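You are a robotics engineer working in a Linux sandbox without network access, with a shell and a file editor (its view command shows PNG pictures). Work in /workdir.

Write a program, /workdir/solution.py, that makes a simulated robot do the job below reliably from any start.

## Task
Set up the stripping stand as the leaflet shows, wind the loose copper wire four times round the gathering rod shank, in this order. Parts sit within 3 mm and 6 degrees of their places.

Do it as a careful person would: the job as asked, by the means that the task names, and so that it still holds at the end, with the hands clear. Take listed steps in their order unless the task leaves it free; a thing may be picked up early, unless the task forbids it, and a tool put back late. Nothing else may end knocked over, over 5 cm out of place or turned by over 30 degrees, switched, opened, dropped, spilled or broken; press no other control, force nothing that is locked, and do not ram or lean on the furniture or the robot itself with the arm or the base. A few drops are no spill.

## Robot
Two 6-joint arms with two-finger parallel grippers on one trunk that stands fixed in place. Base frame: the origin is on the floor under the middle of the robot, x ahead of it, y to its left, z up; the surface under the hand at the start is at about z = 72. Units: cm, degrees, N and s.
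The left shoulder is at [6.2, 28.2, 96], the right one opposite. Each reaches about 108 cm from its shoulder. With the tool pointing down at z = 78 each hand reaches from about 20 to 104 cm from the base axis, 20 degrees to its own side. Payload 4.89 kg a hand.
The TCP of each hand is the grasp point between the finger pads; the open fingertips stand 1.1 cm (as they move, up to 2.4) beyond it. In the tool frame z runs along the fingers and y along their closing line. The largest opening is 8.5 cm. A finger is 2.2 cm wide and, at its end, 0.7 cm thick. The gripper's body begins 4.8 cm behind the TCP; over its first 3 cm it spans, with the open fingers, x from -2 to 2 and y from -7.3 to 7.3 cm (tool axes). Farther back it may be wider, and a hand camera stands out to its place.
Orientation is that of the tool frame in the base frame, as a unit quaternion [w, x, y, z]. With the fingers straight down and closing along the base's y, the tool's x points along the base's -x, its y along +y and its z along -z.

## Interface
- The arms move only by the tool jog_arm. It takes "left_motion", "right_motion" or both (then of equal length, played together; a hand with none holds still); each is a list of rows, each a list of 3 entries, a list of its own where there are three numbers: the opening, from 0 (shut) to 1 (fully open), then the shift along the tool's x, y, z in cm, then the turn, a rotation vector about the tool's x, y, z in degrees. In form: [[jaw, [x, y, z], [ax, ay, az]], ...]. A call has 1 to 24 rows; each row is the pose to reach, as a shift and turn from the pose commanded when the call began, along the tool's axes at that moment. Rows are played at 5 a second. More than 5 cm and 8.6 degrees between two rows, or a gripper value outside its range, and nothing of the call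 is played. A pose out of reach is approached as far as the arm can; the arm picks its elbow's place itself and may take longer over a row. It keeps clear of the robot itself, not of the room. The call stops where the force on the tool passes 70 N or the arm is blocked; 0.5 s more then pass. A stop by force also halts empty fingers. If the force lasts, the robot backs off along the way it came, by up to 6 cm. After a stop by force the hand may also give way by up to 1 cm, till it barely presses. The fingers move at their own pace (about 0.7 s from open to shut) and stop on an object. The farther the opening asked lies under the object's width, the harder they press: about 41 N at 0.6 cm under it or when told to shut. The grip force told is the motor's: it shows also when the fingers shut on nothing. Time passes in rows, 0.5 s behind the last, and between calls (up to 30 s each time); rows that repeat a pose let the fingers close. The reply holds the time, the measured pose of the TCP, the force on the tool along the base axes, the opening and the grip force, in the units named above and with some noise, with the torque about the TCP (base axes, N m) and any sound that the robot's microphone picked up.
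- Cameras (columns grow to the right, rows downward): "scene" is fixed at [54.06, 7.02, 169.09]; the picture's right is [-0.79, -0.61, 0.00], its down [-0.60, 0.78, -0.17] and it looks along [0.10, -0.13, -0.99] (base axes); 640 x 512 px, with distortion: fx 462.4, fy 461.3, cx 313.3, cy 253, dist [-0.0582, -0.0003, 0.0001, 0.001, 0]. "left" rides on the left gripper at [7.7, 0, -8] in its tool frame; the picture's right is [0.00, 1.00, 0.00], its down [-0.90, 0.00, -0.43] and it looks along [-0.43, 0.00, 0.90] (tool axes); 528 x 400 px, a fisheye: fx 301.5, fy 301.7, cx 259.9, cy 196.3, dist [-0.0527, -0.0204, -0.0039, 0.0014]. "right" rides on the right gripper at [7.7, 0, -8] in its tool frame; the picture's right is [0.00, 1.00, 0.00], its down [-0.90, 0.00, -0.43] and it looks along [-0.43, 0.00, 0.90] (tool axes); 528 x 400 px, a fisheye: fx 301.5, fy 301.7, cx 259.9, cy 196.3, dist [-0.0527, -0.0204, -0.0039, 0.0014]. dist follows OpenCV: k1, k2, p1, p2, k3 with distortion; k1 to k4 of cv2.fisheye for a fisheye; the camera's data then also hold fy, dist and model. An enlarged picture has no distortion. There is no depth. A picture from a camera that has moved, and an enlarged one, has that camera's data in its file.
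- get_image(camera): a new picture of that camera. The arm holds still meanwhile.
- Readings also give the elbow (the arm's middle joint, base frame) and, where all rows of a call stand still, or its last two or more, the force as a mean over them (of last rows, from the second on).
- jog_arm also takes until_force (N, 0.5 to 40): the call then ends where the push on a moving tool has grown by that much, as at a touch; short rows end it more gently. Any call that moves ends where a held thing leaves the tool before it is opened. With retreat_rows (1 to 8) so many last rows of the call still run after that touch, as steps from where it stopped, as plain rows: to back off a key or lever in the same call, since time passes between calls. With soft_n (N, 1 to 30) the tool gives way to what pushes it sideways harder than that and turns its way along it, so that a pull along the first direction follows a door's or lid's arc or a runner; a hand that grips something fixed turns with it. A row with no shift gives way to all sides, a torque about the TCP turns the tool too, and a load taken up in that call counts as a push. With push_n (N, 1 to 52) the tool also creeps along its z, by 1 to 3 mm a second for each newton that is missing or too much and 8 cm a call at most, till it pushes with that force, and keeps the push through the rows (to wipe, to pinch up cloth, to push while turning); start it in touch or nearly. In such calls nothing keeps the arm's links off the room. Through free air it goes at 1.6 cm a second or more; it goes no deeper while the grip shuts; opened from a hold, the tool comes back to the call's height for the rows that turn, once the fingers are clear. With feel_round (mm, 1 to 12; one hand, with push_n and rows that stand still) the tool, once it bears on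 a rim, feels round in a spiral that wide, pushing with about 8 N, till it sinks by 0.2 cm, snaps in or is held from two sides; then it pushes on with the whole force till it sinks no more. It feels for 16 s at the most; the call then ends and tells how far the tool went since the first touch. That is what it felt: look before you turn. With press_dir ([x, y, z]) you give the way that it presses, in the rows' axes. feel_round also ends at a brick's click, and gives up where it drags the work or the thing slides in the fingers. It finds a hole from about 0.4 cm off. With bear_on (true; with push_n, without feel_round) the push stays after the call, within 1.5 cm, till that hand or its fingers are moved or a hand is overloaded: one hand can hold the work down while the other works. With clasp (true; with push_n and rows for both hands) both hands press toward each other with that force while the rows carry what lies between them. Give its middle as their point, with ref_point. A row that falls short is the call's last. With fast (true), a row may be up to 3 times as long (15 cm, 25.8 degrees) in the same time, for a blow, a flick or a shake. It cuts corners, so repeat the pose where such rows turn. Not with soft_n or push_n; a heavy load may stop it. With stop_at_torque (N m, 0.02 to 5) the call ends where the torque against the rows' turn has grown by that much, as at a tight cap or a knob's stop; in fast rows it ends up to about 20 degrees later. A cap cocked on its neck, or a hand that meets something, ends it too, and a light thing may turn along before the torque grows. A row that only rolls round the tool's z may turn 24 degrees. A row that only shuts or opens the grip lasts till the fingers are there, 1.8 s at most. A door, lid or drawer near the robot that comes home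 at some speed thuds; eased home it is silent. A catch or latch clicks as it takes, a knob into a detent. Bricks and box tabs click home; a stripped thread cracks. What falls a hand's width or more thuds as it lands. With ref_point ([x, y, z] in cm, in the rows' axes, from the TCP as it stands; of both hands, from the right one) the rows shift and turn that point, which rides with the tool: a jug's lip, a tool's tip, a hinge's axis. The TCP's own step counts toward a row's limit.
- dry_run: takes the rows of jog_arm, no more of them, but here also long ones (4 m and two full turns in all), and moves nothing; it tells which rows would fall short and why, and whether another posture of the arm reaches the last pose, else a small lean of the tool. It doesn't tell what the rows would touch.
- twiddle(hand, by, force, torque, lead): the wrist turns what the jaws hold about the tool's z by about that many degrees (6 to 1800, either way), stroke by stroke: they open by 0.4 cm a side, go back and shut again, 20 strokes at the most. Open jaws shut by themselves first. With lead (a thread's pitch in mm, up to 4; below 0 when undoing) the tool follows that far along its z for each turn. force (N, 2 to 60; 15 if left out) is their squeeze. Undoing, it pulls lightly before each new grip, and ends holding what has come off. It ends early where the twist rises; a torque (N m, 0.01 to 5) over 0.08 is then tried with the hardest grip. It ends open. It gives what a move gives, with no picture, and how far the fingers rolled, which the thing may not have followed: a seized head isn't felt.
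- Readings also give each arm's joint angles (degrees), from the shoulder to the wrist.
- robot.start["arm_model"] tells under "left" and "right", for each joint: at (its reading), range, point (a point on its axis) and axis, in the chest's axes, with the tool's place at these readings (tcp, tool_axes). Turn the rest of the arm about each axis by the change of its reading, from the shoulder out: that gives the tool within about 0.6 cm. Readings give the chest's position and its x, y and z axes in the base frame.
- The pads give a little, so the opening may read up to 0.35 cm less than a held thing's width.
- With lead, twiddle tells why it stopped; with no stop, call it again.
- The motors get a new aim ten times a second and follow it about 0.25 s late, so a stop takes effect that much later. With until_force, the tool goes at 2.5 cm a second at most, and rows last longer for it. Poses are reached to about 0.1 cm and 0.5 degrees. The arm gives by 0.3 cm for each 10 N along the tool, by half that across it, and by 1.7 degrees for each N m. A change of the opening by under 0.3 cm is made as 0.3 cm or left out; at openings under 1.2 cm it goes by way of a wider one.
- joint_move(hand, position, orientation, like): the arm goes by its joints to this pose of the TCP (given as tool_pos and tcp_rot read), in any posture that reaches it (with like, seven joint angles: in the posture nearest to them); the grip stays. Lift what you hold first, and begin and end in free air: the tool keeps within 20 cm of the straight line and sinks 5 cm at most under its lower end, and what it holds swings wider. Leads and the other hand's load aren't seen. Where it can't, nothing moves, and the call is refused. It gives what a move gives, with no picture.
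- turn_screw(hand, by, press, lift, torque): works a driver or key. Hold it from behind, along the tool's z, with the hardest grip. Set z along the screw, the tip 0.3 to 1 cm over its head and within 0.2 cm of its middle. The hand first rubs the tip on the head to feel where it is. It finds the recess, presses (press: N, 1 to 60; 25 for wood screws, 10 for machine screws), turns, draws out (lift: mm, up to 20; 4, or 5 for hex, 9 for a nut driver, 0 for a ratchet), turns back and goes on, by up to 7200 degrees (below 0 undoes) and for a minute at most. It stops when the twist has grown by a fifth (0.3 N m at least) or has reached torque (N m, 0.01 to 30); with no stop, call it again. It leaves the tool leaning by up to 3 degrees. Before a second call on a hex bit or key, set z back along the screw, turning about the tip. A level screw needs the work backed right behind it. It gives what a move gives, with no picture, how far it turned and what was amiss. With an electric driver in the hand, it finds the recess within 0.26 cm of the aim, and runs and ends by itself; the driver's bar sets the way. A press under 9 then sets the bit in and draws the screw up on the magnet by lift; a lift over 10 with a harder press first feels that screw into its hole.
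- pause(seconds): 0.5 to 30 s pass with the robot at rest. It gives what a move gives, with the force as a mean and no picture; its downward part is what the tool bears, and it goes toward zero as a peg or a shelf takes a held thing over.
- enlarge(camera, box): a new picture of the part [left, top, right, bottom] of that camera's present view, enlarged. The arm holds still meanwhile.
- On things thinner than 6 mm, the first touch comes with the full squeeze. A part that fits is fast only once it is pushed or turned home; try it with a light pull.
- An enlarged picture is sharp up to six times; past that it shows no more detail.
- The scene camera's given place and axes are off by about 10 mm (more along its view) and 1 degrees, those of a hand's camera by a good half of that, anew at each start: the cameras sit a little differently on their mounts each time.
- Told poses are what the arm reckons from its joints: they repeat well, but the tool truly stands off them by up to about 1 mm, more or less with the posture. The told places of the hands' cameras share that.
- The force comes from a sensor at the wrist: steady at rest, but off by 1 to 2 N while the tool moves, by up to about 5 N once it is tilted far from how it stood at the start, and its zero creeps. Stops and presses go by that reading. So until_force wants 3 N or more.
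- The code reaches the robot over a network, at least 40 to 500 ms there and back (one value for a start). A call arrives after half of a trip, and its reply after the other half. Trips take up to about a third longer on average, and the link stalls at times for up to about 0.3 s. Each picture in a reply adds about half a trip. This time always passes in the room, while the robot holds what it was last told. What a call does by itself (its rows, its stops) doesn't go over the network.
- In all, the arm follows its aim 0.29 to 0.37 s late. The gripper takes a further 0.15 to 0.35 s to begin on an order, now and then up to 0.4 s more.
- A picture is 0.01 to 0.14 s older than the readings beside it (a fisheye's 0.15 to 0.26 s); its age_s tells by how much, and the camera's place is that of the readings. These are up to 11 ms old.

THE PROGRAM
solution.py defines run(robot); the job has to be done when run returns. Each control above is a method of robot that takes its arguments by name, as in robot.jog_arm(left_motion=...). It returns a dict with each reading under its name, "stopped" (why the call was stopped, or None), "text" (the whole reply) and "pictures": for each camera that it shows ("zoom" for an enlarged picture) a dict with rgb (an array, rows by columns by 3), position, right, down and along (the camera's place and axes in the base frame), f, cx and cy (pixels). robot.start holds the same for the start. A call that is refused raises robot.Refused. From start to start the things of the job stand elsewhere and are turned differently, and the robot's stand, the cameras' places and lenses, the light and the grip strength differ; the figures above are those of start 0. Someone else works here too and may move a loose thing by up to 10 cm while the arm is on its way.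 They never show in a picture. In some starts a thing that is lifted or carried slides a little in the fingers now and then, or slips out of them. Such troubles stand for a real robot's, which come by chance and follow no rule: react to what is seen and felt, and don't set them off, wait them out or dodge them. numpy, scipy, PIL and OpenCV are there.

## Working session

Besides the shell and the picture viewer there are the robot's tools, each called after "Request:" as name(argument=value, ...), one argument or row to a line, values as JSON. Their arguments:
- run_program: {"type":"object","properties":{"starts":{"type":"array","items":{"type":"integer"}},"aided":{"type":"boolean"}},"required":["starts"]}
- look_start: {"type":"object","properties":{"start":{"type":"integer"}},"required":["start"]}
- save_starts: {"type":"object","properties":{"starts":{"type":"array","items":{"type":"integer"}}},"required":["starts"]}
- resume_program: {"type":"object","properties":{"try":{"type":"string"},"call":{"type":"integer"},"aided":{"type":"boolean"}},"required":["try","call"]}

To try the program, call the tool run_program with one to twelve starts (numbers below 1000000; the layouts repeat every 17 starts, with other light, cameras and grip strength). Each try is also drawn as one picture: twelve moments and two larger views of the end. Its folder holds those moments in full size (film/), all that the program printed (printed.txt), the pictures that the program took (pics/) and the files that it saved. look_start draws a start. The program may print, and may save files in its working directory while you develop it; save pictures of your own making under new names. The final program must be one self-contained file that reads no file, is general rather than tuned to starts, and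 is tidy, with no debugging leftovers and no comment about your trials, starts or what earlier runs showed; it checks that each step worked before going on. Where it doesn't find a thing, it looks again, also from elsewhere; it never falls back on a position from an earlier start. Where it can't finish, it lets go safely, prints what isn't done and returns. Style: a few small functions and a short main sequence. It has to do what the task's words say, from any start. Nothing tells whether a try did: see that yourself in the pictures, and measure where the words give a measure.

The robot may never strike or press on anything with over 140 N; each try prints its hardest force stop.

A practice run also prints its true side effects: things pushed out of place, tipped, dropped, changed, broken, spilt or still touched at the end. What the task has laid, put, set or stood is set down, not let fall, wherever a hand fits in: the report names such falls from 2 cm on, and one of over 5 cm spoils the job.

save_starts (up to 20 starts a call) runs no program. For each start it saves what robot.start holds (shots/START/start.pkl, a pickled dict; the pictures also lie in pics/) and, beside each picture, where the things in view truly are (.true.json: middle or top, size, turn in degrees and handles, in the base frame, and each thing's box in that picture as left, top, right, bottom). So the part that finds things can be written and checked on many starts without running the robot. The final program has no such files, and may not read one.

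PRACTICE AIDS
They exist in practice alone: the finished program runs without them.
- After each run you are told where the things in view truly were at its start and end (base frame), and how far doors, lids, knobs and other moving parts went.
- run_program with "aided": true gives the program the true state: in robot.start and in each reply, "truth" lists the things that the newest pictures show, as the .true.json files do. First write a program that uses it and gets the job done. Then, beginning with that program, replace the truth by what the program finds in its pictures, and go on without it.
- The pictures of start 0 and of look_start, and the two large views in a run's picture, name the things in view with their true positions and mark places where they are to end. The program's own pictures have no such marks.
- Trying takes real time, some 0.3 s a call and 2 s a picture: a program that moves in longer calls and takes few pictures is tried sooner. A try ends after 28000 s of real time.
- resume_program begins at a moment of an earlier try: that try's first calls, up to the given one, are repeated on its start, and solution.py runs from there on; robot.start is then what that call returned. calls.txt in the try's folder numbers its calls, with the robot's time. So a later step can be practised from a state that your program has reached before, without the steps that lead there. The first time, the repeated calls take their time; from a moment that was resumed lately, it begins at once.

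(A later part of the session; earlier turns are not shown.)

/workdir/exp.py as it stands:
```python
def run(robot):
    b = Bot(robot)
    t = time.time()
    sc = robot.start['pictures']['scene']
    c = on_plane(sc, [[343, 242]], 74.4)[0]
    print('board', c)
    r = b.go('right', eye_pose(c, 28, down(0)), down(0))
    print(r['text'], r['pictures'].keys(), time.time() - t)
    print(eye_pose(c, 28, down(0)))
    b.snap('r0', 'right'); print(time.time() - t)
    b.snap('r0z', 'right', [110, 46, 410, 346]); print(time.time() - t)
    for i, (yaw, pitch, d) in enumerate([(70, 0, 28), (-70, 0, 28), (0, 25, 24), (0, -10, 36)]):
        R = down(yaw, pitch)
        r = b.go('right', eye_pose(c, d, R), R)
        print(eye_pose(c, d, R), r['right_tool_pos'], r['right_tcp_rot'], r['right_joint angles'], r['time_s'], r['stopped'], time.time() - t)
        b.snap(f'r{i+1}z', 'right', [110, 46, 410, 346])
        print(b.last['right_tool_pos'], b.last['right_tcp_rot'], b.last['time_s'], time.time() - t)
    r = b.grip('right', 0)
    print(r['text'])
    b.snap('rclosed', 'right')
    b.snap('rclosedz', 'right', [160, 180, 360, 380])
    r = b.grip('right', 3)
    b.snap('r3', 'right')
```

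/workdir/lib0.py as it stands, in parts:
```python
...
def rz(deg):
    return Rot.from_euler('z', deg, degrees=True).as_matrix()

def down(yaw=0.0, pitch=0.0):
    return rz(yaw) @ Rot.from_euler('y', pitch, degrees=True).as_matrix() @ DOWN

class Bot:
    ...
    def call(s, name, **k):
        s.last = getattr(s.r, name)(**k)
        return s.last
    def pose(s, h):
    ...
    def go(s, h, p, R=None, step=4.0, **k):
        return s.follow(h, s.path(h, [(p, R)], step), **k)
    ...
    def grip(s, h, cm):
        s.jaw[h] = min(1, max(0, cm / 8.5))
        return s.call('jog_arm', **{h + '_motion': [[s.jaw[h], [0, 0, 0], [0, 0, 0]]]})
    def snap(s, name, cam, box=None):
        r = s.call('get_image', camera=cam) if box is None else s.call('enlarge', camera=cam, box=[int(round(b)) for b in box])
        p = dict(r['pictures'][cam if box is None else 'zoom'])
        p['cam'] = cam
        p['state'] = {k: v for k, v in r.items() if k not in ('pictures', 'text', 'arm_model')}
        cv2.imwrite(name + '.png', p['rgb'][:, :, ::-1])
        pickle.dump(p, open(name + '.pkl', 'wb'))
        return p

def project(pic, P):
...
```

```bash
cd /workdir; cat runs/003*/printed.txt; ls runs/003*/pics
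```

```text
board [74.97155823  0.88826337 74.4       ]
time_s: 2.2
left_tool_pos: [73.27, 33.8, 98.99]
left_tcp_rot: [0.0, 0.0, 1.0, 0.0]
left_wrist_force: [0.0, -0.1, 0.6]
left_ft_torque: [0.06, -0.02, -0.01]
left_opening: 8.51
left_grip_force: 0.1
left_joint angles: [-4.5, 26.2, 0.0, 80.0, 106.2, 90.0, -4.5]
left_elbow: [24.7, 42.8, 134.11]
right_tool_pos: [70.6, 1.03, 91.68]
right_tcp_rot: [-0.002, 0.0, 1.0, -0.001]
right_wrist_force: [0.6, -0.9, 0.0]
right_ft_torque: [0.14, 0.08, 0.01]
right_opening: 8.51
right_grip_force: 0.0
right_joint angles: [23.7, 42.9, 0.0, 63.7, 106.4, 90.0, 23.7]
right_elbow: [32.2, -29.71, 127.1]
right joints allow a turn about the tool's z of: [150.0, -190.0]
chest position: [0.01, 0.03, 96.0]
chest axes: [[1.0, 0.0001, -0.0001], [-0.0001, 1.0, 0.0], [0.0001, 0.0, 1.0]] dict_keys([]) 1.14632248878479
[70.63155823  0.88826337 91.684     ]
2.0740859508514404
2.9682562351226807
Traceback (most recent call last):
  File "solution.py", line 113, in run
    r = b.go('right', eye_pose(c, d, R), R)
  File "solution.py", line 39, in go
    return s.follow(h, s.path(h, [(p, R)], step), **k)
                       ~~~~~~^^^^^^^^^^^^^^^^^^^
  File "solution.py", line 25, in path
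    p0, R0 = s.pose(h)
             ~~~~~~^^^
  File "solution.py", line 22, in pose
    w, x, y, z = s.last[h + '_tcp_rot']
                 ~~~~~~^^^^^^^^^^^^^^^^
KeyError: 'right_tcp_rot'
000_left.json
000_left.png
000_right.json
000_right.png
000_scene.json
000_scene.png
002_right.json
002_right.png
003_zoom.json
003_zoom.png
```

```bash
cd /workdir; python3 - <<'EOF'
s=open('lib0.py').read()
s=s.replace("""        s.last = getattr(s.r, name)(**k)
        return s.last""","""        r = getattr(s.r, name)(**k)
        s.last = {**s.last, **r}
        return r""")
s=s.replace("p['state'] = {k: v for k, v in r.items()","p['state'] = {k: v for k, v in s.last.items()")
open('lib0.py','w').write(s)
EOF
sed -i "s/b.snap('r0', 'right'); print(time.time() - t)/b.snap('r0', 'right'); print(b.last['text'])/" exp.py
cat lib0.py exp.py > solution.py
```

```text
(no output)
```

Request:
run_program(
  starts=[12],
  aided=true,
)

```text
start 12: the program ran to its end; ended at 25 s after 16 calls; force stops 0; side effects: none; picture: runs/004_start12/film.png
truly, at the start (base frame, cm): stand fork middle [62.1, -16.3, 77.2], turned -83.0 degrees; stand fork middle [62.7, -21.3, 77.2], turned -83.0 degrees; gathering rod middle [83.0, 23.7, 80.5], turned -79.0 degrees; scorched armature middle [72.3, 26.0, 73.8], turned -88.0 degrees; loose copper wire middle [70.3, 26.6, 73.4]; gathering rod shank top [83.0, 23.7, 80.5], turned -86.0 degrees; slotted block middle [62.4, -18.8, 73.1], turned -83.0 degrees; rod block middle [83.0, 23.7, 73.4], turned -79.0 degrees; leaflet middle [104.6, 7.2, 85.3], turned -102.0 degrees
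truly, at the end (base frame, cm): stand fork middle [62.1, -16.3, 77.2], turned -83.0 degrees; stand fork middle [62.7, -21.3, 77.2], turned -83.0 degrees; gathering rod middle [83.0, 23.7, 80.5], turned -79.0 degrees; scorched armature middle [72.3, 26.0, 73.8], turned -88.0 degrees; loose copper wire middle [70.3, 26.6, 73.4]; gathering rod shank top [83.0, 23.7, 80.5], turned -86.0 degrees; rod block middle [83.0, 23.7, 73.4], turned -79.0 degrees; slotted block middle [62.4, -18.8, 73.1], turned -83.0 degrees; leaflet middle [104.6, 7.2, 85.3], turned -102.0 degrees
.0, -0.1, 0.6]
left_ft_torque: [0.06, -0.02, -0.01]
left_opening: 8.51
left_grip_force: 0.1
left_joint angles: [-4.5, 26.2, 0.0, 80.0, 106.2, 90.0, -4.5]
left_elbow: [24.7, 42.8, 134.11]
right_tool_pos: [70.6, 1.03, 91.68]
right_tcp_rot: [-0.002, 0.0, 1.0, -0.001]
right_wrist_force: [0.6, -0.9, 0.0]
right_ft_torque: [0.14, 0.08, 0.01]
right_opening: 8.51
right_grip_force: 0.0
right_joint angles: [23.7, 42.9, 0.0, 63.7, 106.4, 90.0, 23.7]
right_elbow: [32.2, -29.71, 127.1]
right joints allow a turn about the tool's z of: [150.0, -190.0]
chest position: [0.01, 0.03, 96.0]
chest axes: [[1.0, 0.0001, -0.0001], [-0.0001, 1.0, 0.0], [0.0001, 0.0, 1.0]] dict_keys([]) 1.215378999710083
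[70.63155823  0.88826337 91.684     ]
taken
3.014399528503418
[73.4871908 -3.1900026 91.684    ] [73.58, -3.26, 91.67] [0.001, -0.574, 0.819, 0.001] [19.8, 43.1, 0.0, 63.4, 106.7, 89.8, -50.2] 6.5 None 4.665985107421875
[73.58, -3.26, 91.67] [0.001, -0.574, 0.819, 0.001] 6.5 5.6326375007629395
[73.4871908   4.96652935 91.684     ] [73.44, 4.94, 91.68] [0.001, 0.574, 0.819, 0.0] [25.5, 50.1, 0.0, 50.8, 100.9, 90.1, 95.6] 11.7 None 8.255473613739014
[73.44, 4.94, 91.68] [0.001, 0.574, 0.819, 0.0] 11.7 9.305194854736328
[78.3750687   0.88826337 87.89829991] [77.23, 1.58, 88.64] [-0.173, 0.123, 0.977, 0.002] [19.6, 74.9, 0.0, 4.3, 61.3, 80.9, 32.5] 15.3 None 11.019264698028564
[77.23, 1.58, 88.64] [-0.173, 0.123, 0.977, 0.002] 15.3 11.800510168075562
[63.05398437  0.88826337 97.18468559] [63.03, 0.84, 97.21] [0.085, 0.0, 0.996, 0.003] [27.6, 28.3, 0.0, 82.5, 119.6, 94.2, 27.2] 18.3 None 13.154613733291626
[63.03, 0.84, 97.21] [0.085, 0.0, 0.996, 0.003] 18.3 14.017209529876709
time_s: 21.4
left_tool_pos: [73.26, 33.76, 99.0]
left_tcp_rot: [0.0, 0.0, 1.0, -0.001]
left_wrist_force: [-0.4, 0.3, 0.5]
left_mean force: [-0.17, 0.22, 0.58]
left_ft_torque: [-0.03, -0.06, 0.01]
left_opening: 8.51
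left_grip_force: 0.0
left_joint angles: [-4.4, 26.2, 0.0, 80.0, 106.2, 89.9, -4.5]
left_elbow: [24.81, 42.8, 134.1]
right_tool_pos: [63.05, 0.86, 97.19]
right_tcp_rot: [0.084, 0.0, 0.996, 0.002]
right_wrist_force: [-0.1, -0.8, 1.1]
right_mean force: [-0.12, -0.71, 0.92]
right_ft_torque: [0.11, 0.01, 0.02]
right_opening: 0.0
right_grip_force: 35.9
right_joint angles: [27.5, 28.4, 0.0, 82.3, 119.3, 94.2, 27.2]
right_elbow: [23.59, -31.99, 133.4]
right joints allow a turn about the tool's z of: [140.0, -200.0]
chest position: [0.0, 0.02, 96.0]
chest axes: [[1.0, 0.0, 0.0], [0.0, 1.0, 0.0], [0.0, 0.0, 1.0]]
```

```bash
cd /workdir; cat > mont.py <<'EOF'
import sys,cv2,numpy as np,os
out=sys.argv[1]; n=int(sys.argv[2]); fs=sys.argv[3:]
sc=float(os.environ.get('S',1))
ims=[cv2.imread(f) for f in fs]
ims=[cv2.resize(i,None,fx=sc,fy=sc,interpolation=cv2.INTER_AREA if sc<1 else cv2.INTER_CUBIC) for i in ims]
H=max(i.shape[0] for i in ims); W=max(i.shape[1] for i in ims)
rows=(len(ims)+n-1)//n
M=np.zeros((rows*H,n*W,3),np.uint8)
for k,(i,f) in enumerate(zip(ims,fs)):
    y,x=k//n*H,k%n*W
    M[y:y+i.shape[0],x:x+i.shape[1]]=i
    cv2.putText(M,'/'.join(f.replace('/pics','').split('/')[-2:])[-32:-4],(x+3,y+14),0,0.45,(0,0,255),1)
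cv2.imwrite(out,M)
EOF
cd runs/004*; python3 ../../mont.py ../../tmp/a.png 3 r0z.png r1z.png r2z.png r3z.png r4z.png rclosed.png rclosedz.png r3.png r0.png
```

```text
(no output)
```

View /workdir/tmp/a.png

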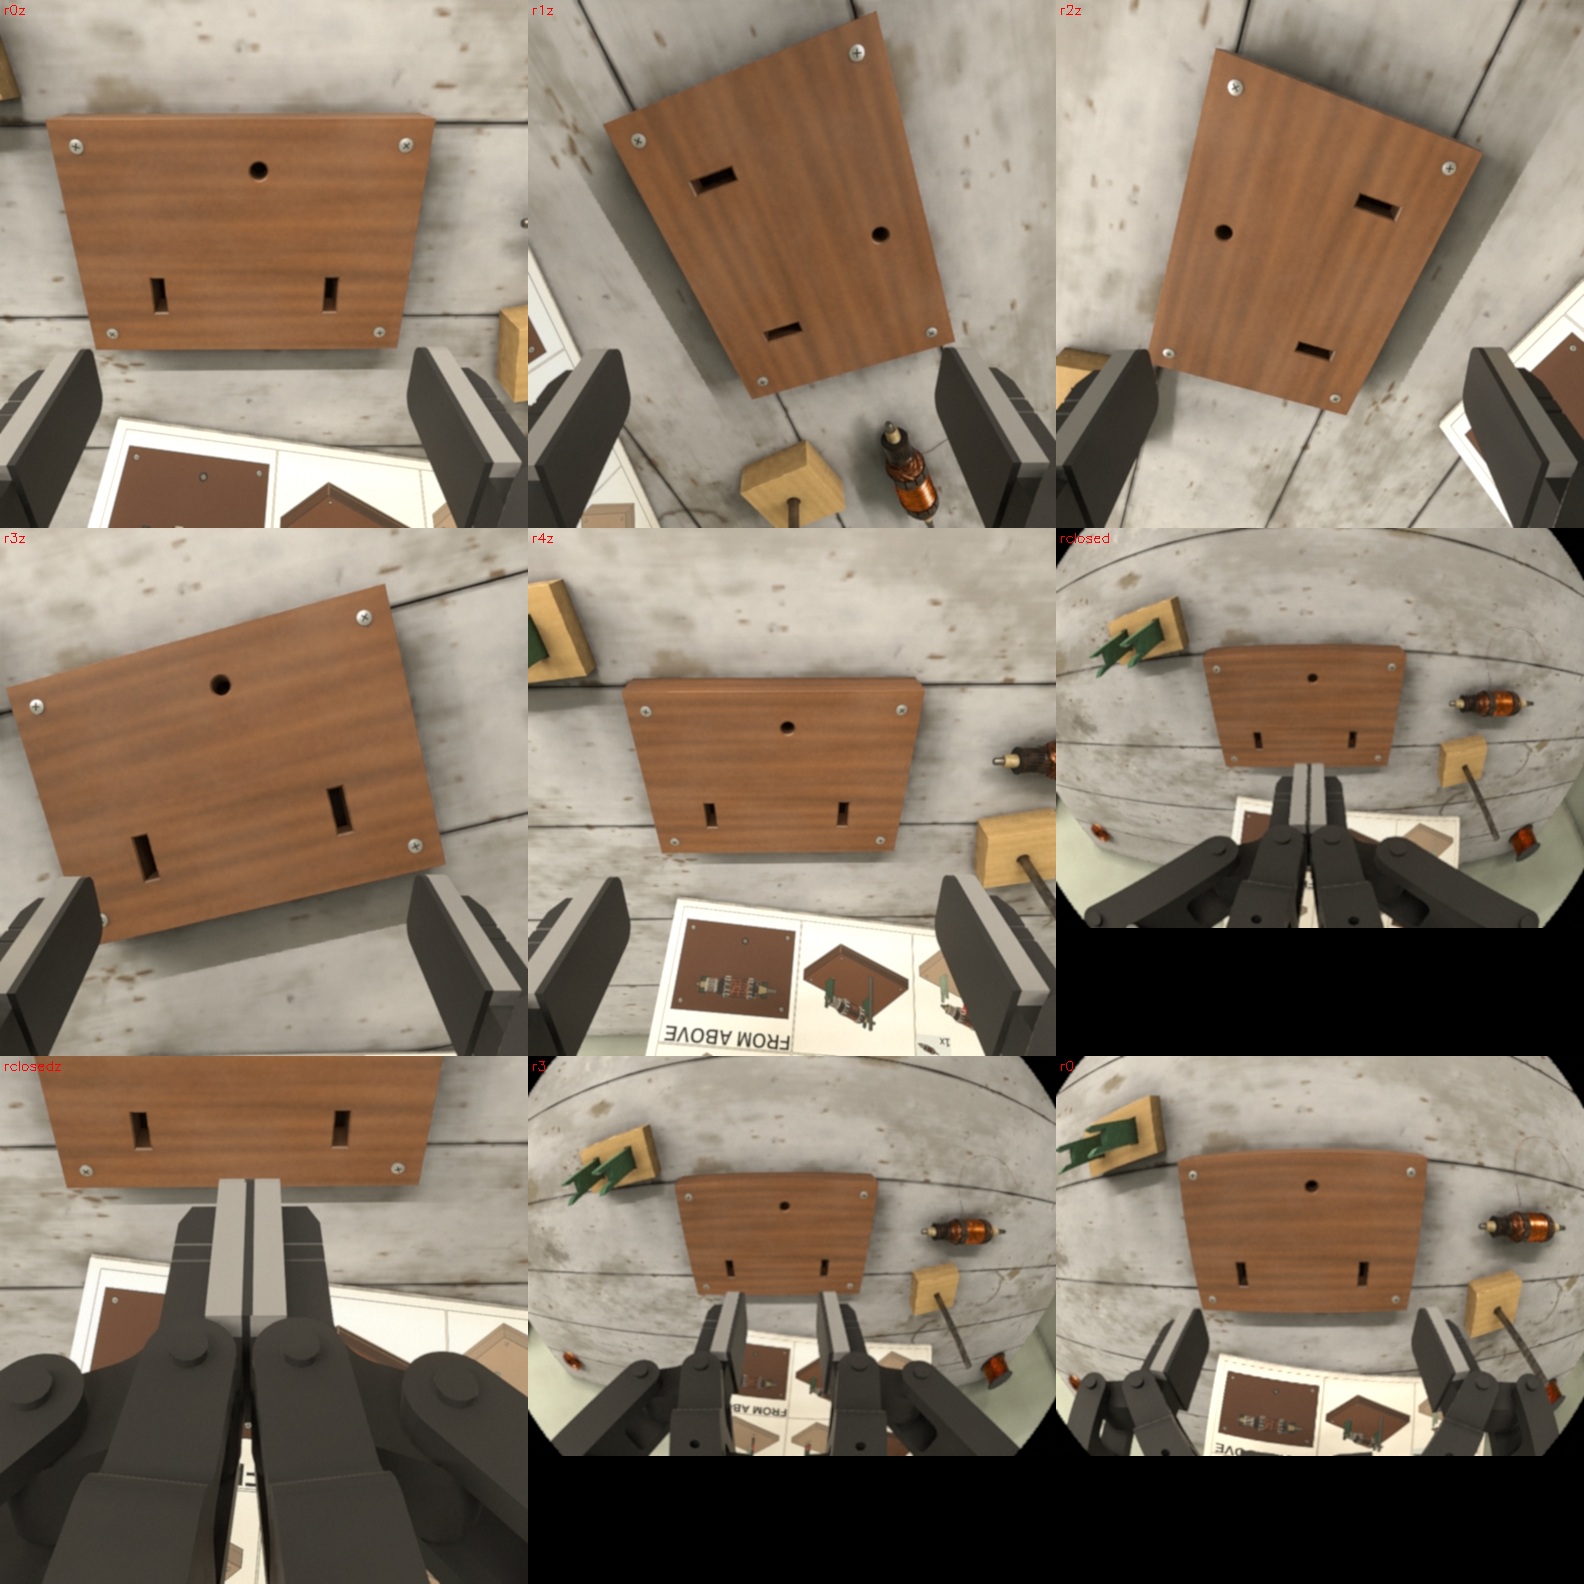

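```bash
cd /workdir; cat > cal0.py <<'EOF'
from lib0 import *
from scipy.optimize import least_squares
import glob
D=glob.glob('runs/004*')[0]
pics=[pickle.load(open(f'{D}/r{i}z.pkl','rb')) for i in range(5)]
def ortho(pic,c,yaw,w,h,res):
    u=(np.arange(int(w*res))+.5)/res-w/2; v=(np.arange(int(h*res))+.5)/res-h/2
    U,V=np.meshgrid(u,v)
    ex=rz(yaw)@[0,-1,0]; ey=rz(yaw)@[-1,0,0]
    P=np.array(c)+U[...,None]*ex+V[...,None]*ey
    uv=project(pic,P.reshape(-1,3)).reshape(*U.shape,2).astype(np.float32)
    return cv2.remap(pic['rgb'],uv[...,0],uv[...,1],cv2.INTER_CUBIC),P
def fix(pic,x):
    A=np.stack([pic['right'],pic['down'],pic['along']],1)
    B=A@Rot.from_rotvec(x[3:6],degrees=True).as_matrix()
    return {**pic,'position':pic['position']+A@x[:3],'right':B[:,0],'down':B[:,1],'along':B[:,2]}
obs=[]
for i,p in enumerate(pics):
    im,P=ortho(p,[75,1,74.4],0,28,22,30)
    f=im.astype(float)
    brown=((f[...,0]-f[...,2])/(f.sum(2)+1)>0.13).astype(np.uint8)
    n,l,st,ce=cv2.connectedComponentsWithStats(1-brown)
    for k in range(1,n):
        a=st[k,4]/900
        if .25<a<.9 and f[l==k].mean()>90:
            q=P[l==k].mean(0)
            j=(q[0]>75)*2+(q[1]>1)
            obs.append((i,j,project(p,q)[0])); print(i,j,q.round(2),a)
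def res(x):
    r=[project(fix(pics[i],x),x[6:].reshape(4,3)[j])[0]-uv for i,j,uv in obs]
    return np.r_[np.ravel(r)/.4,x[:3]/.5,x[3:6]/.6]
x0=np.r_[np.zeros(6),np.ravel([[69,-9,74.4],[69,10,74.4],[81,-9,74.4],[81,10,74.4]])]
s=least_squares(res,x0)
print(s.x[:6],s.x[6:].reshape(4,3),np.round(s.fun*.4,2))
print(np.sqrt(np.diag(np.linalg.inv(s.jac.T@s.jac))).round(3))
S=s.x[6:].reshape(4,3)
print([np.linalg.norm(S[a]-S[b]) for a,b in[(0,1),(2,3),(0,2),(1,3)]])
c=S.mean(0); d=(S[2]+S[3]-S[0]-S[1]); yaw=np.degrees(np.arctan2(d[1],d[0])); print(c,yaw)
ims=[]
for i,p in enumerate(pics):
    im,P=ortho(fix(p,s.x),c-[0,0,.05],yaw,24,18,40)
    cv2.imwrite(f'tmp/o{i}.png',im[...,::-1]); ims.append(im)
cv2.imwrite('tmp/om.png',np.mean(ims[:4],0)[...,::-1].astype(np.uint8))
EOF
python3 cal0.py; python3 mont.py tmp/a.png 2 tmp/o0.png tmp/o1.png tmp/o2.png tmp/om.png
```

```text
0 2 [ 80.48 -10.2   74.4 ] 0.5566666666666666
0 3 [80.37  9.21 74.4 ] 0.5555555555555556
0 0 [ 67.21 -10.26  74.4 ] 0.5944444444444444
0 1 [67.14  9.21 74.4 ] 0.5688888888888889
1 2 [80.92 -9.84 74.4 ] 0.5533333333333333
1 3 [80.81  9.54 74.4 ] 0.5388888888888889
1 1 [67.54  9.5  74.4 ] 0.5688888888888889
1 0 [67.55 -9.86 74.4 ] 0.6122222222222222
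2 3 [79.95  9.47 74.4 ] 0.56
2 2 [79.96 -9.89 74.4 ] 0.57
2 0 [66.68 -9.99 74.4 ] 0.6444444444444445
2 1 [66.63  9.42 74.4 ] 0.6177777777777778
3 3 [80.17  9.28 74.4 ] 0.5666666666666667
3 0 [ 66.86 -10.29  74.4 ] 0.6488888888888888
3 1 [66.81  9.26 74.4 ] 0.6144444444444445
4 2 [ 80.4  -10.17  74.4 ] 0.5366666666666666
4 3 [80.3  9.1 74.4] 0.5466666666666666
4 0 [ 67.25 -10.22  74.4 ] 0.5811111111111111
4 1 [67.18  9.13 74.4 ] 0.5411111111111111
[ 0.32042173 -0.09166292  0.0747137  -0.50790358  0.28280007  0.03971663] [[67.27024644 -9.55447976 74.8928357 ]
 [67.20289476  9.47807029 74.90565931]
 [80.32232638 -9.53204538 74.88423437]
 [80.24744844  9.53584759 74.88976412]] [-0.11 -0.05 -0.05 -0.03 -0.19 -0.29 -0.03 -0.01  0.12 -0.03  0.26 -0.15
  0.14 -0.07  0.15  0.27  0.16 -0.08  0.09 -0.24  0.3  -0.31  0.04 -0.23
 -0.21  0.04 -0.26  0.24 -0.2   0.05 -0.15  0.35  0.18  0.3  -0.12  0.1
  0.02  0.26  0.26 -0.07  0.06 -0.34  0.19  0.03]
[0.057 0.047 0.166 0.108 0.112 0.353 0.076 0.073 0.058 0.069 0.064 0.057
 0.076 0.065 0.072 0.064 0.06  0.069]
[np.float64(19.032673540713215), np.float64(19.068040796006372), np.float64(13.052102055691583), np.float64(13.04469132150422)]
[ 7.37607290e+01 -1.81518148e-02  7.48931234e+01] 0.17610611010379773
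```

View /workdir/tmp/a.png

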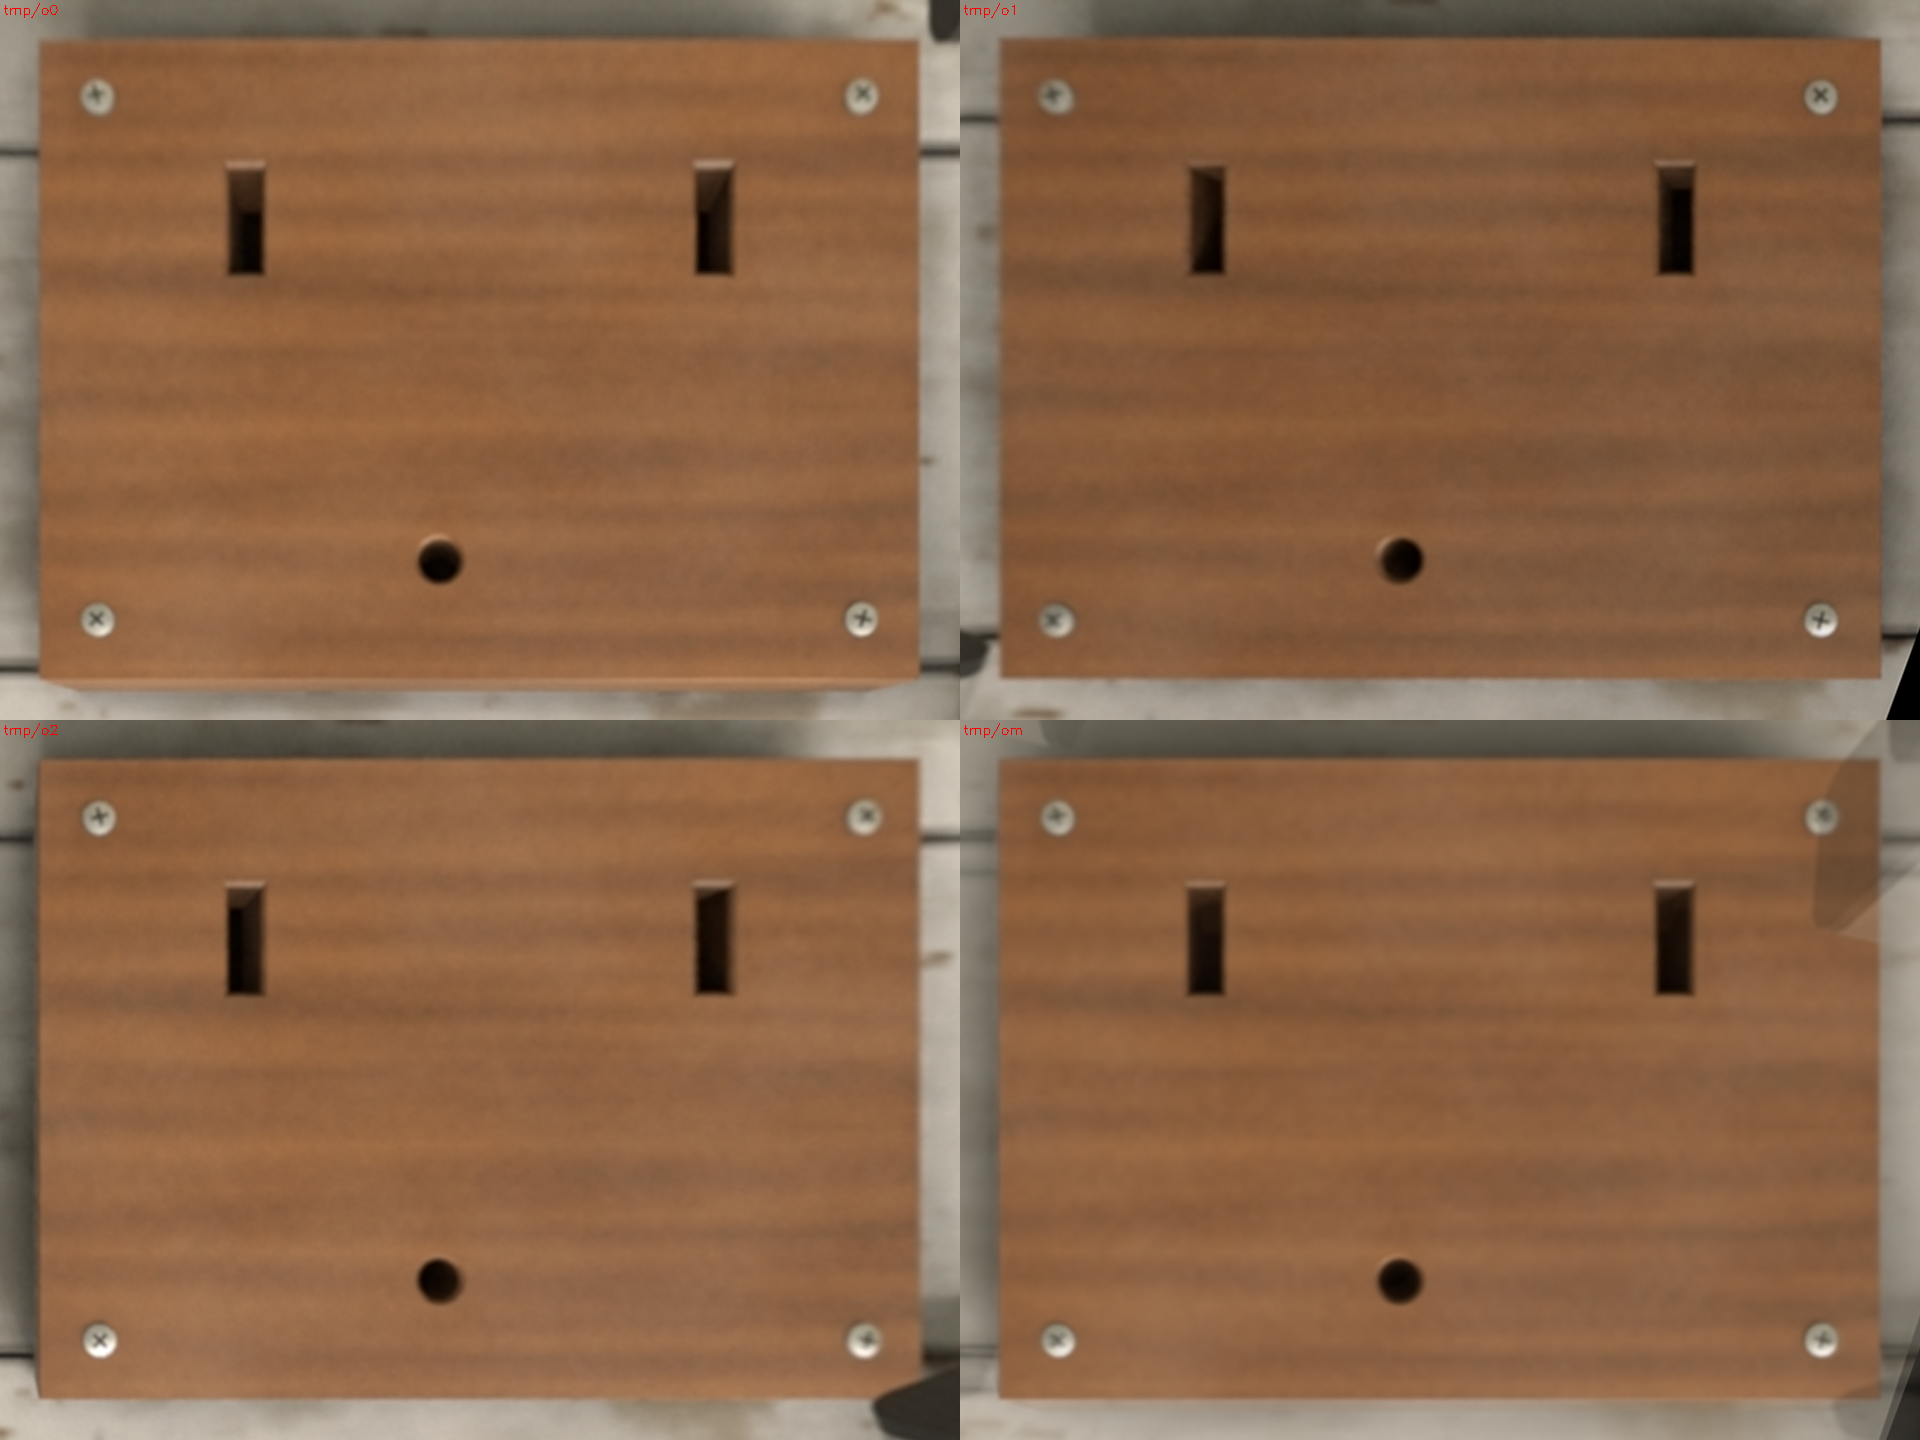

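```bash
cd /workdir; cat > exp.py <<'EOF'
def st(b, h, tag=''):
    l = b.last
    print(tag, l['time_s'], l[h + '_tool_pos'], l[h + '_wrist_force'], l[h + '_ft_torque'], l[h + '_opening'], l[h + '_grip_force'], l['stopped'], [x for x in l['text'].split('\n') if not x.startswith(('left', 'right', 'chest', 'time'))], round(time.time() - T0))
T0 = time.time()
def run(robot):
    b = Bot(robot)
    B = np.array([73.76, -0.02, 74.8]); by = 0.18
    at = lambda x, y, z: B + rz(by) @ [x, y, z]
    forks = [(62.1, -16.3), (62.7, -21.3)]
    h = 'right'
    for k, (f, sy) in enumerate(zip(forks, (5.85, -5.85))):
        R = down(7)
        b.jaw[h] = 3 / 8.5
        b.go(h, [*f, 90], R); b.go(h, [*f, 85], R)
        b.snap(f'f{k}a', h, [160, 130, 360, 330])
        b.go(h, [*f, 79.5], R, until_force=5); st(b, h, 'down')
        b.grip(h, 0); st(b, h, 'grip')
        b.go(h, [*f, 84], R, step=1.5); st(b, h, 'lift')
        b.go(h, [*f, 91], R)
        b.go(h, at(3.5, sy, 16), down(by)); b.go(h, at(3.5, sy, 7.2), down(by)); b.go(h, at(3.5, sy, 7.2), down(by)); st(b, h, 'over')
        b.snap(f'f{k}b', h, [180, 130, 340, 290])
        b.go(h, at(3.5, sy, 3), down(by), step=.3, until_force=8); st(b, h, 'in')
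        b.call('jog_arm', right_motion=[[0, [0, 0, 0], [0, 0, 0]]] * 8, push_n=30); st(b, h, 'push')
        b.snap(f'f{k}c', h, [180, 130, 340, 290])
        b.grip(h, 3); st(b, h, 'open')
        b.go(h, at(3.5, sy, 16), down(by))
    b.go(h, [55, -30, 100], down(0))
    h = 'left'
    f = (83.0, 23.7); R = down(0)
    b.jaw[h] = 4 / 8.5
    b.go(h, [*f, 99], R); b.go(h, [*f, 92], R)
    b.snap('ra', h, [160, 100, 360, 300])
    b.go(h, [*f, 85.5], R, until_force=5); st(b, h, 'down')
    b.grip(h, 0); st(b, h, 'grip')
    b.go(h, [*f, 90], R, step=1.5); st(b, h, 'lift')
    b.go(h, [*f, 96], R)
    b.go(h, at(-5, 1, 21.5), R); b.go(h, at(-5, 1, 13.4), R); b.go(h, at(-5, 1, 13.4), R); st(b, h, 'over')
    b.snap('rb', h, [180, 100, 340, 260])
    b.go(h, at(-5, 1, 9), R, step=.3, until_force=8); st(b, h, 'in')
    b.call('jog_arm', left_motion=[[0, [0, 0, 0], [0, 0, 0]]] * 8, push_n=30); st(b, h, 'push')
    b.snap('rc', h, [180, 100, 340, 260])
    b.grip(h, 4); st(b, h, 'open')
    b.go(h, at(-5, 1, 21), R)
    f = (72.3, 26.0); R = down(-88)
    b.jaw[h] = 7 / 8.5
    b.go(h, [*f, 96], R); b.go(h, [*f, 85], R)
    b.snap('aa', h, [110, 46, 410, 346])
    b.snap('sa', 'scene', [280, 190, 410, 295])
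EOF
cat lib0.py exp.py > solution.py
```

```text
(no output)
```

Request:
run_program(
  starts=[12],
  aided=true,
)

```text
start 12: the program ran to its end; ended at 106 s after 53 calls; force stops 0; side effects: none; picture: runs/005_start12/film.png
truly, at the start (base frame, cm): stand fork middle [62.1, -16.3, 77.2], turned -83.0 degrees; stand fork middle [62.7, -21.3, 77.2], turned -83.0 degrees; gathering rod middle [83.0, 23.7, 80.5], turned -79.0 degrees; scorched armature middle [72.3, 26.0, 73.8], turned -88.0 degrees; loose copper wire middle [70.3, 26.6, 73.4]; gathering rod shank top [83.0, 23.7, 80.5], turned -86.0 degrees; slotted block middle [62.4, -18.8, 73.1], turned -83.0 degrees; rod block middle [83.0, 23.7, 73.4], turned -79.0 degrees; leaflet middle [104.6, 7.2, 85.3], turned -102.0 degrees
truly, at the end (base frame, cm): stand fork middle [77.3, 5.8, 77.0], turned -90.0 degrees; stand fork middle [72.1, -23.5, 72.4], turned 144.0 degrees; gathering rod middle [68.8, 1.0, 80.6], turned -79.0 degrees; scorched armature middle [72.3, 26.0, 73.8], turned -88.0 degrees; loose copper wire middle [70.3, 26.6, 73.4]; gathering rod shank top [68.8, 1.0, 80.6], turned 11.0 degrees; rod block middle [83.0, 23.7, 73.4], turned -79.0 degrees; slotted block middle [62.4, -18.8, 73.1], turned -83.0 degrees; leaflet middle [104.6, 7.2, 85.3], turned -102.0 degrees
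down 7.0 [62.05, -16.29, 79.44] [0.3, -0.1, 0.5] [0.02, 0.05, 0.0] 3.04 0.1 None [] 4
grip 8.9 [62.05, -16.29, 79.44] [0.6, 0.1, 0.5] [-0.02, 0.09, 0.0] 0.8 44.8 None [] 5
lift 10.8 [62.11, -16.32, 84.02] [-0.6, -0.5, -1.3] [0.08, -0.07, -0.01] 0.8 45.3 None [] 6
over 18.8 [77.17, 5.88, 82.0] [0.3, -0.5, -1.0] [0.09, 0.07, 0.01] 0.8 45.0 None [] 13
in 23.0 [77.25, 5.81, 79.38] [0.0, 0.1, 1.2] [-0.02, 0.01, 0.0] 0.8 44.8 stopped in row 13 (right hand): the force on the tool changed by as much as was asked; the commanded pose now lies on the row's line, as far along as the tool got ["stopped in row 13 (right hand): the force on the tool changed by as much as was asked; the commanded pose now lies on the row's line, as far along as the tool got"] 16
push 25.6 [77.29, 5.82, 79.38] [-8.4, -4.4, 30.5] [-0.3, 0.1, -0.03] 0.8 44.9 None [] 19
open 29.8 [77.28, 5.82, 79.38] [-0.1, 0.0, 0.8] [0.0, -0.01, 0.0] 3.01 0.0 None [] 22
down 39.7 [62.71, -21.36, 79.49] [-0.4, -0.5, 0.7] [0.07, -0.05, 0.02] 3.01 0.2 None [] 27
grip 41.6 [62.7, -21.35, 79.48] [0.3, -0.2, 0.5] [0.1, 0.03, 0.01] 0.8 44.6 None [] 28
lift 43.5 [62.68, -21.27, 83.94] [0.1, -0.6, -1.6] [0.08, 0.03, 0.0] 0.8 44.6 None [] 30
over 50.7 [77.23, -5.91, 81.95] [0.1, -1.3, -0.3] [0.19, 0.01, 0.0] 0.0 34.3 None [] 35
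in 55.2 [77.33, -5.79, 77.84] [-0.3, -0.2, 0.9] [0.03, -0.04, 0.02] 0.0 33.9 None [] 38
push 58.0 [77.36, -5.85, 77.06] [-10.0, -4.7, 31.3] [0.01, 0.34, 0.03] 0.0 34.1 None [] 40
open 61.9 [77.4, -5.85, 77.14] [-0.1, -0.6, 0.9] [0.1, 0.06, 0.0] 3.01 0.1 None [] 42
down 76.6 [82.93, 23.68, 85.44] [-0.9, 0.4, 0.9] [-0.02, -0.12, 0.01] 4.0 0.0 None [] 50
grip 78.5 [82.94, 23.67, 85.46] [-0.7, -0.1, 1.0] [-0.09, -0.09, 0.01] 0.96 44.7 None [] 51
lift 80.7 [83.03, 23.69, 90.04] [-0.3, 0.4, -0.3] [-0.02, -0.04, -0.03] 0.96 44.4 None [] 53
over 87.7 [68.76, 1.0, 88.24] [-0.2, 0.6, -0.2] [-0.06, 0.01, -0.01] 0.96 45.3 None [] 58
in 91.7 [68.77, 0.92, 85.45] [0.3, 0.1, 1.9] [0.0, 0.02, 0.01] 0.96 45.1 stopped in row 13 (left hand): the force on the tool changed by as much as was asked; the commanded pose now lies on the row's line, as far along as the tool got ["stopped in row 13 (left hand): the force on the tool changed by as much as was asked; the commanded pose now lies on the row's line, as far along as the tool got"] 62
push 94.3 [68.88, 0.91, 85.48] [-2.8, 0.8, 28.4] [0.13, 0.14, -0.01] 0.96 44.9 None [] 65
open 97.8 [68.91, 0.92, 85.48] [0.2, 0.0, 0.8] [0.03, 0.03, -0.01] 3.97 0.0 None [] 68
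```

```bash
cd /workdir; cd runs/005*; cat printed.txt; python3 ../../mont.py ../../tmp/a.png 4 f0a.png f0b.png f0c.png f1b.png ra.png rb.png rc.png aa.png sa.png
```

```text
down 7.0 [62.05, -16.29, 79.44] [0.3, -0.1, 0.5] [0.02, 0.05, 0.0] 3.04 0.1 None [] 4
grip 8.9 [62.05, -16.29, 79.44] [0.6, 0.1, 0.5] [-0.02, 0.09, 0.0] 0.8 44.8 None [] 5
lift 10.8 [62.11, -16.32, 84.02] [-0.6, -0.5, -1.3] [0.08, -0.07, -0.01] 0.8 45.3 None [] 6
over 18.8 [77.17, 5.88, 82.0] [0.3, -0.5, -1.0] [0.09, 0.07, 0.01] 0.8 45.0 None [] 13
in 23.0 [77.25, 5.81, 79.38] [0.0, 0.1, 1.2] [-0.02, 0.01, 0.0] 0.8 44.8 stopped in row 13 (right hand): the force on the tool changed by as much as was asked; the commanded pose now lies on the row's line, as far along as the tool got ["stopped in row 13 (right hand): the force on the tool changed by as much as was asked; the commanded pose now lies on the row's line, as far along as the tool got"] 16
push 25.6 [77.29, 5.82, 79.38] [-8.4, -4.4, 30.5] [-0.3, 0.1, -0.03] 0.8 44.9 None [] 19
open 29.8 [77.28, 5.82, 79.38] [-0.1, 0.0, 0.8] [0.0, -0.01, 0.0] 3.01 0.0 None [] 22
down 39.7 [62.71, -21.36, 79.49] [-0.4, -0.5, 0.7] [0.07, -0.05, 0.02] 3.01 0.2 None [] 27
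grip 41.6 [62.7, -21.35, 79.48] [0.3, -0.2, 0.5] [0.1, 0.03, 0.01] 0.8 44.6 None [] 28
lift 43.5 [62.68, -21.27, 83.94] [0.1, -0.6, -1.6] [0.08, 0.03, 0.0] 0.8 44.6 None [] 30
over 50.7 [77.23, -5.91, 81.95] [0.1, -1.3, -0.3] [0.19, 0.01, 0.0] 0.0 34.3 None [] 35
in 55.2 [77.33, -5.79, 77.84] [-0.3, -0.2, 0.9] [0.03, -0.04, 0.02] 0.0 33.9 None [] 38
push 58.0 [77.36, -5.85, 77.06] [-10.0, -4.7, 31.3] [0.01, 0.34, 0.03] 0.0 34.1 None [] 40
open 61.9 [77.4, -5.85, 77.14] [-0.1, -0.6, 0.9] [0.1, 0.06, 0.0] 3.01 0.1 None [] 42
down 76.6 [82.93, 23.68, 85.44] [-0.9, 0.4, 0.9] [-0.02, -0.12, 0.01] 4.0 0.0 None [] 50
grip 78.5 [82.94, 23.67, 85.46] [-0.7, -0.1, 1.0] [-0.09, -0.09, 0.01] 0.96 44.7 None [] 51
lift 80.7 [83.03, 23.69, 90.04] [-0.3, 0.4, -0.3] [-0.02, -0.04, -0.03] 0.96 44.4 None [] 53
over 87.7 [68.76, 1.0, 88.24] [-0.2, 0.6, -0.2] [-0.06, 0.01, -0.01] 0.96 45.3 None [] 58
in 91.7 [68.77, 0.92, 85.45] [0.3, 0.1, 1.9] [0.0, 0.02, 0.01] 0.96 45.1 stopped in row 13 (left hand): the force on the tool changed by as much as was asked; the commanded pose now lies on the row's line, as far along as the tool got ["stopped in row 13 (left hand): the force on the tool changed by as much as was asked; the commanded pose now lies on the row's line, as far along as the tool got"] 62
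push 94.3 [68.88, 0.91, 85.48] [-2.8, 0.8, 28.4] [0.13, 0.14, -0.01] 0.96 44.9 None [] 65
open 97.8 [68.91, 0.92, 85.48] [0.2, 0.0, 0.8] [0.03, 0.03, -0.01] 3.97 0.0 None [] 68
```

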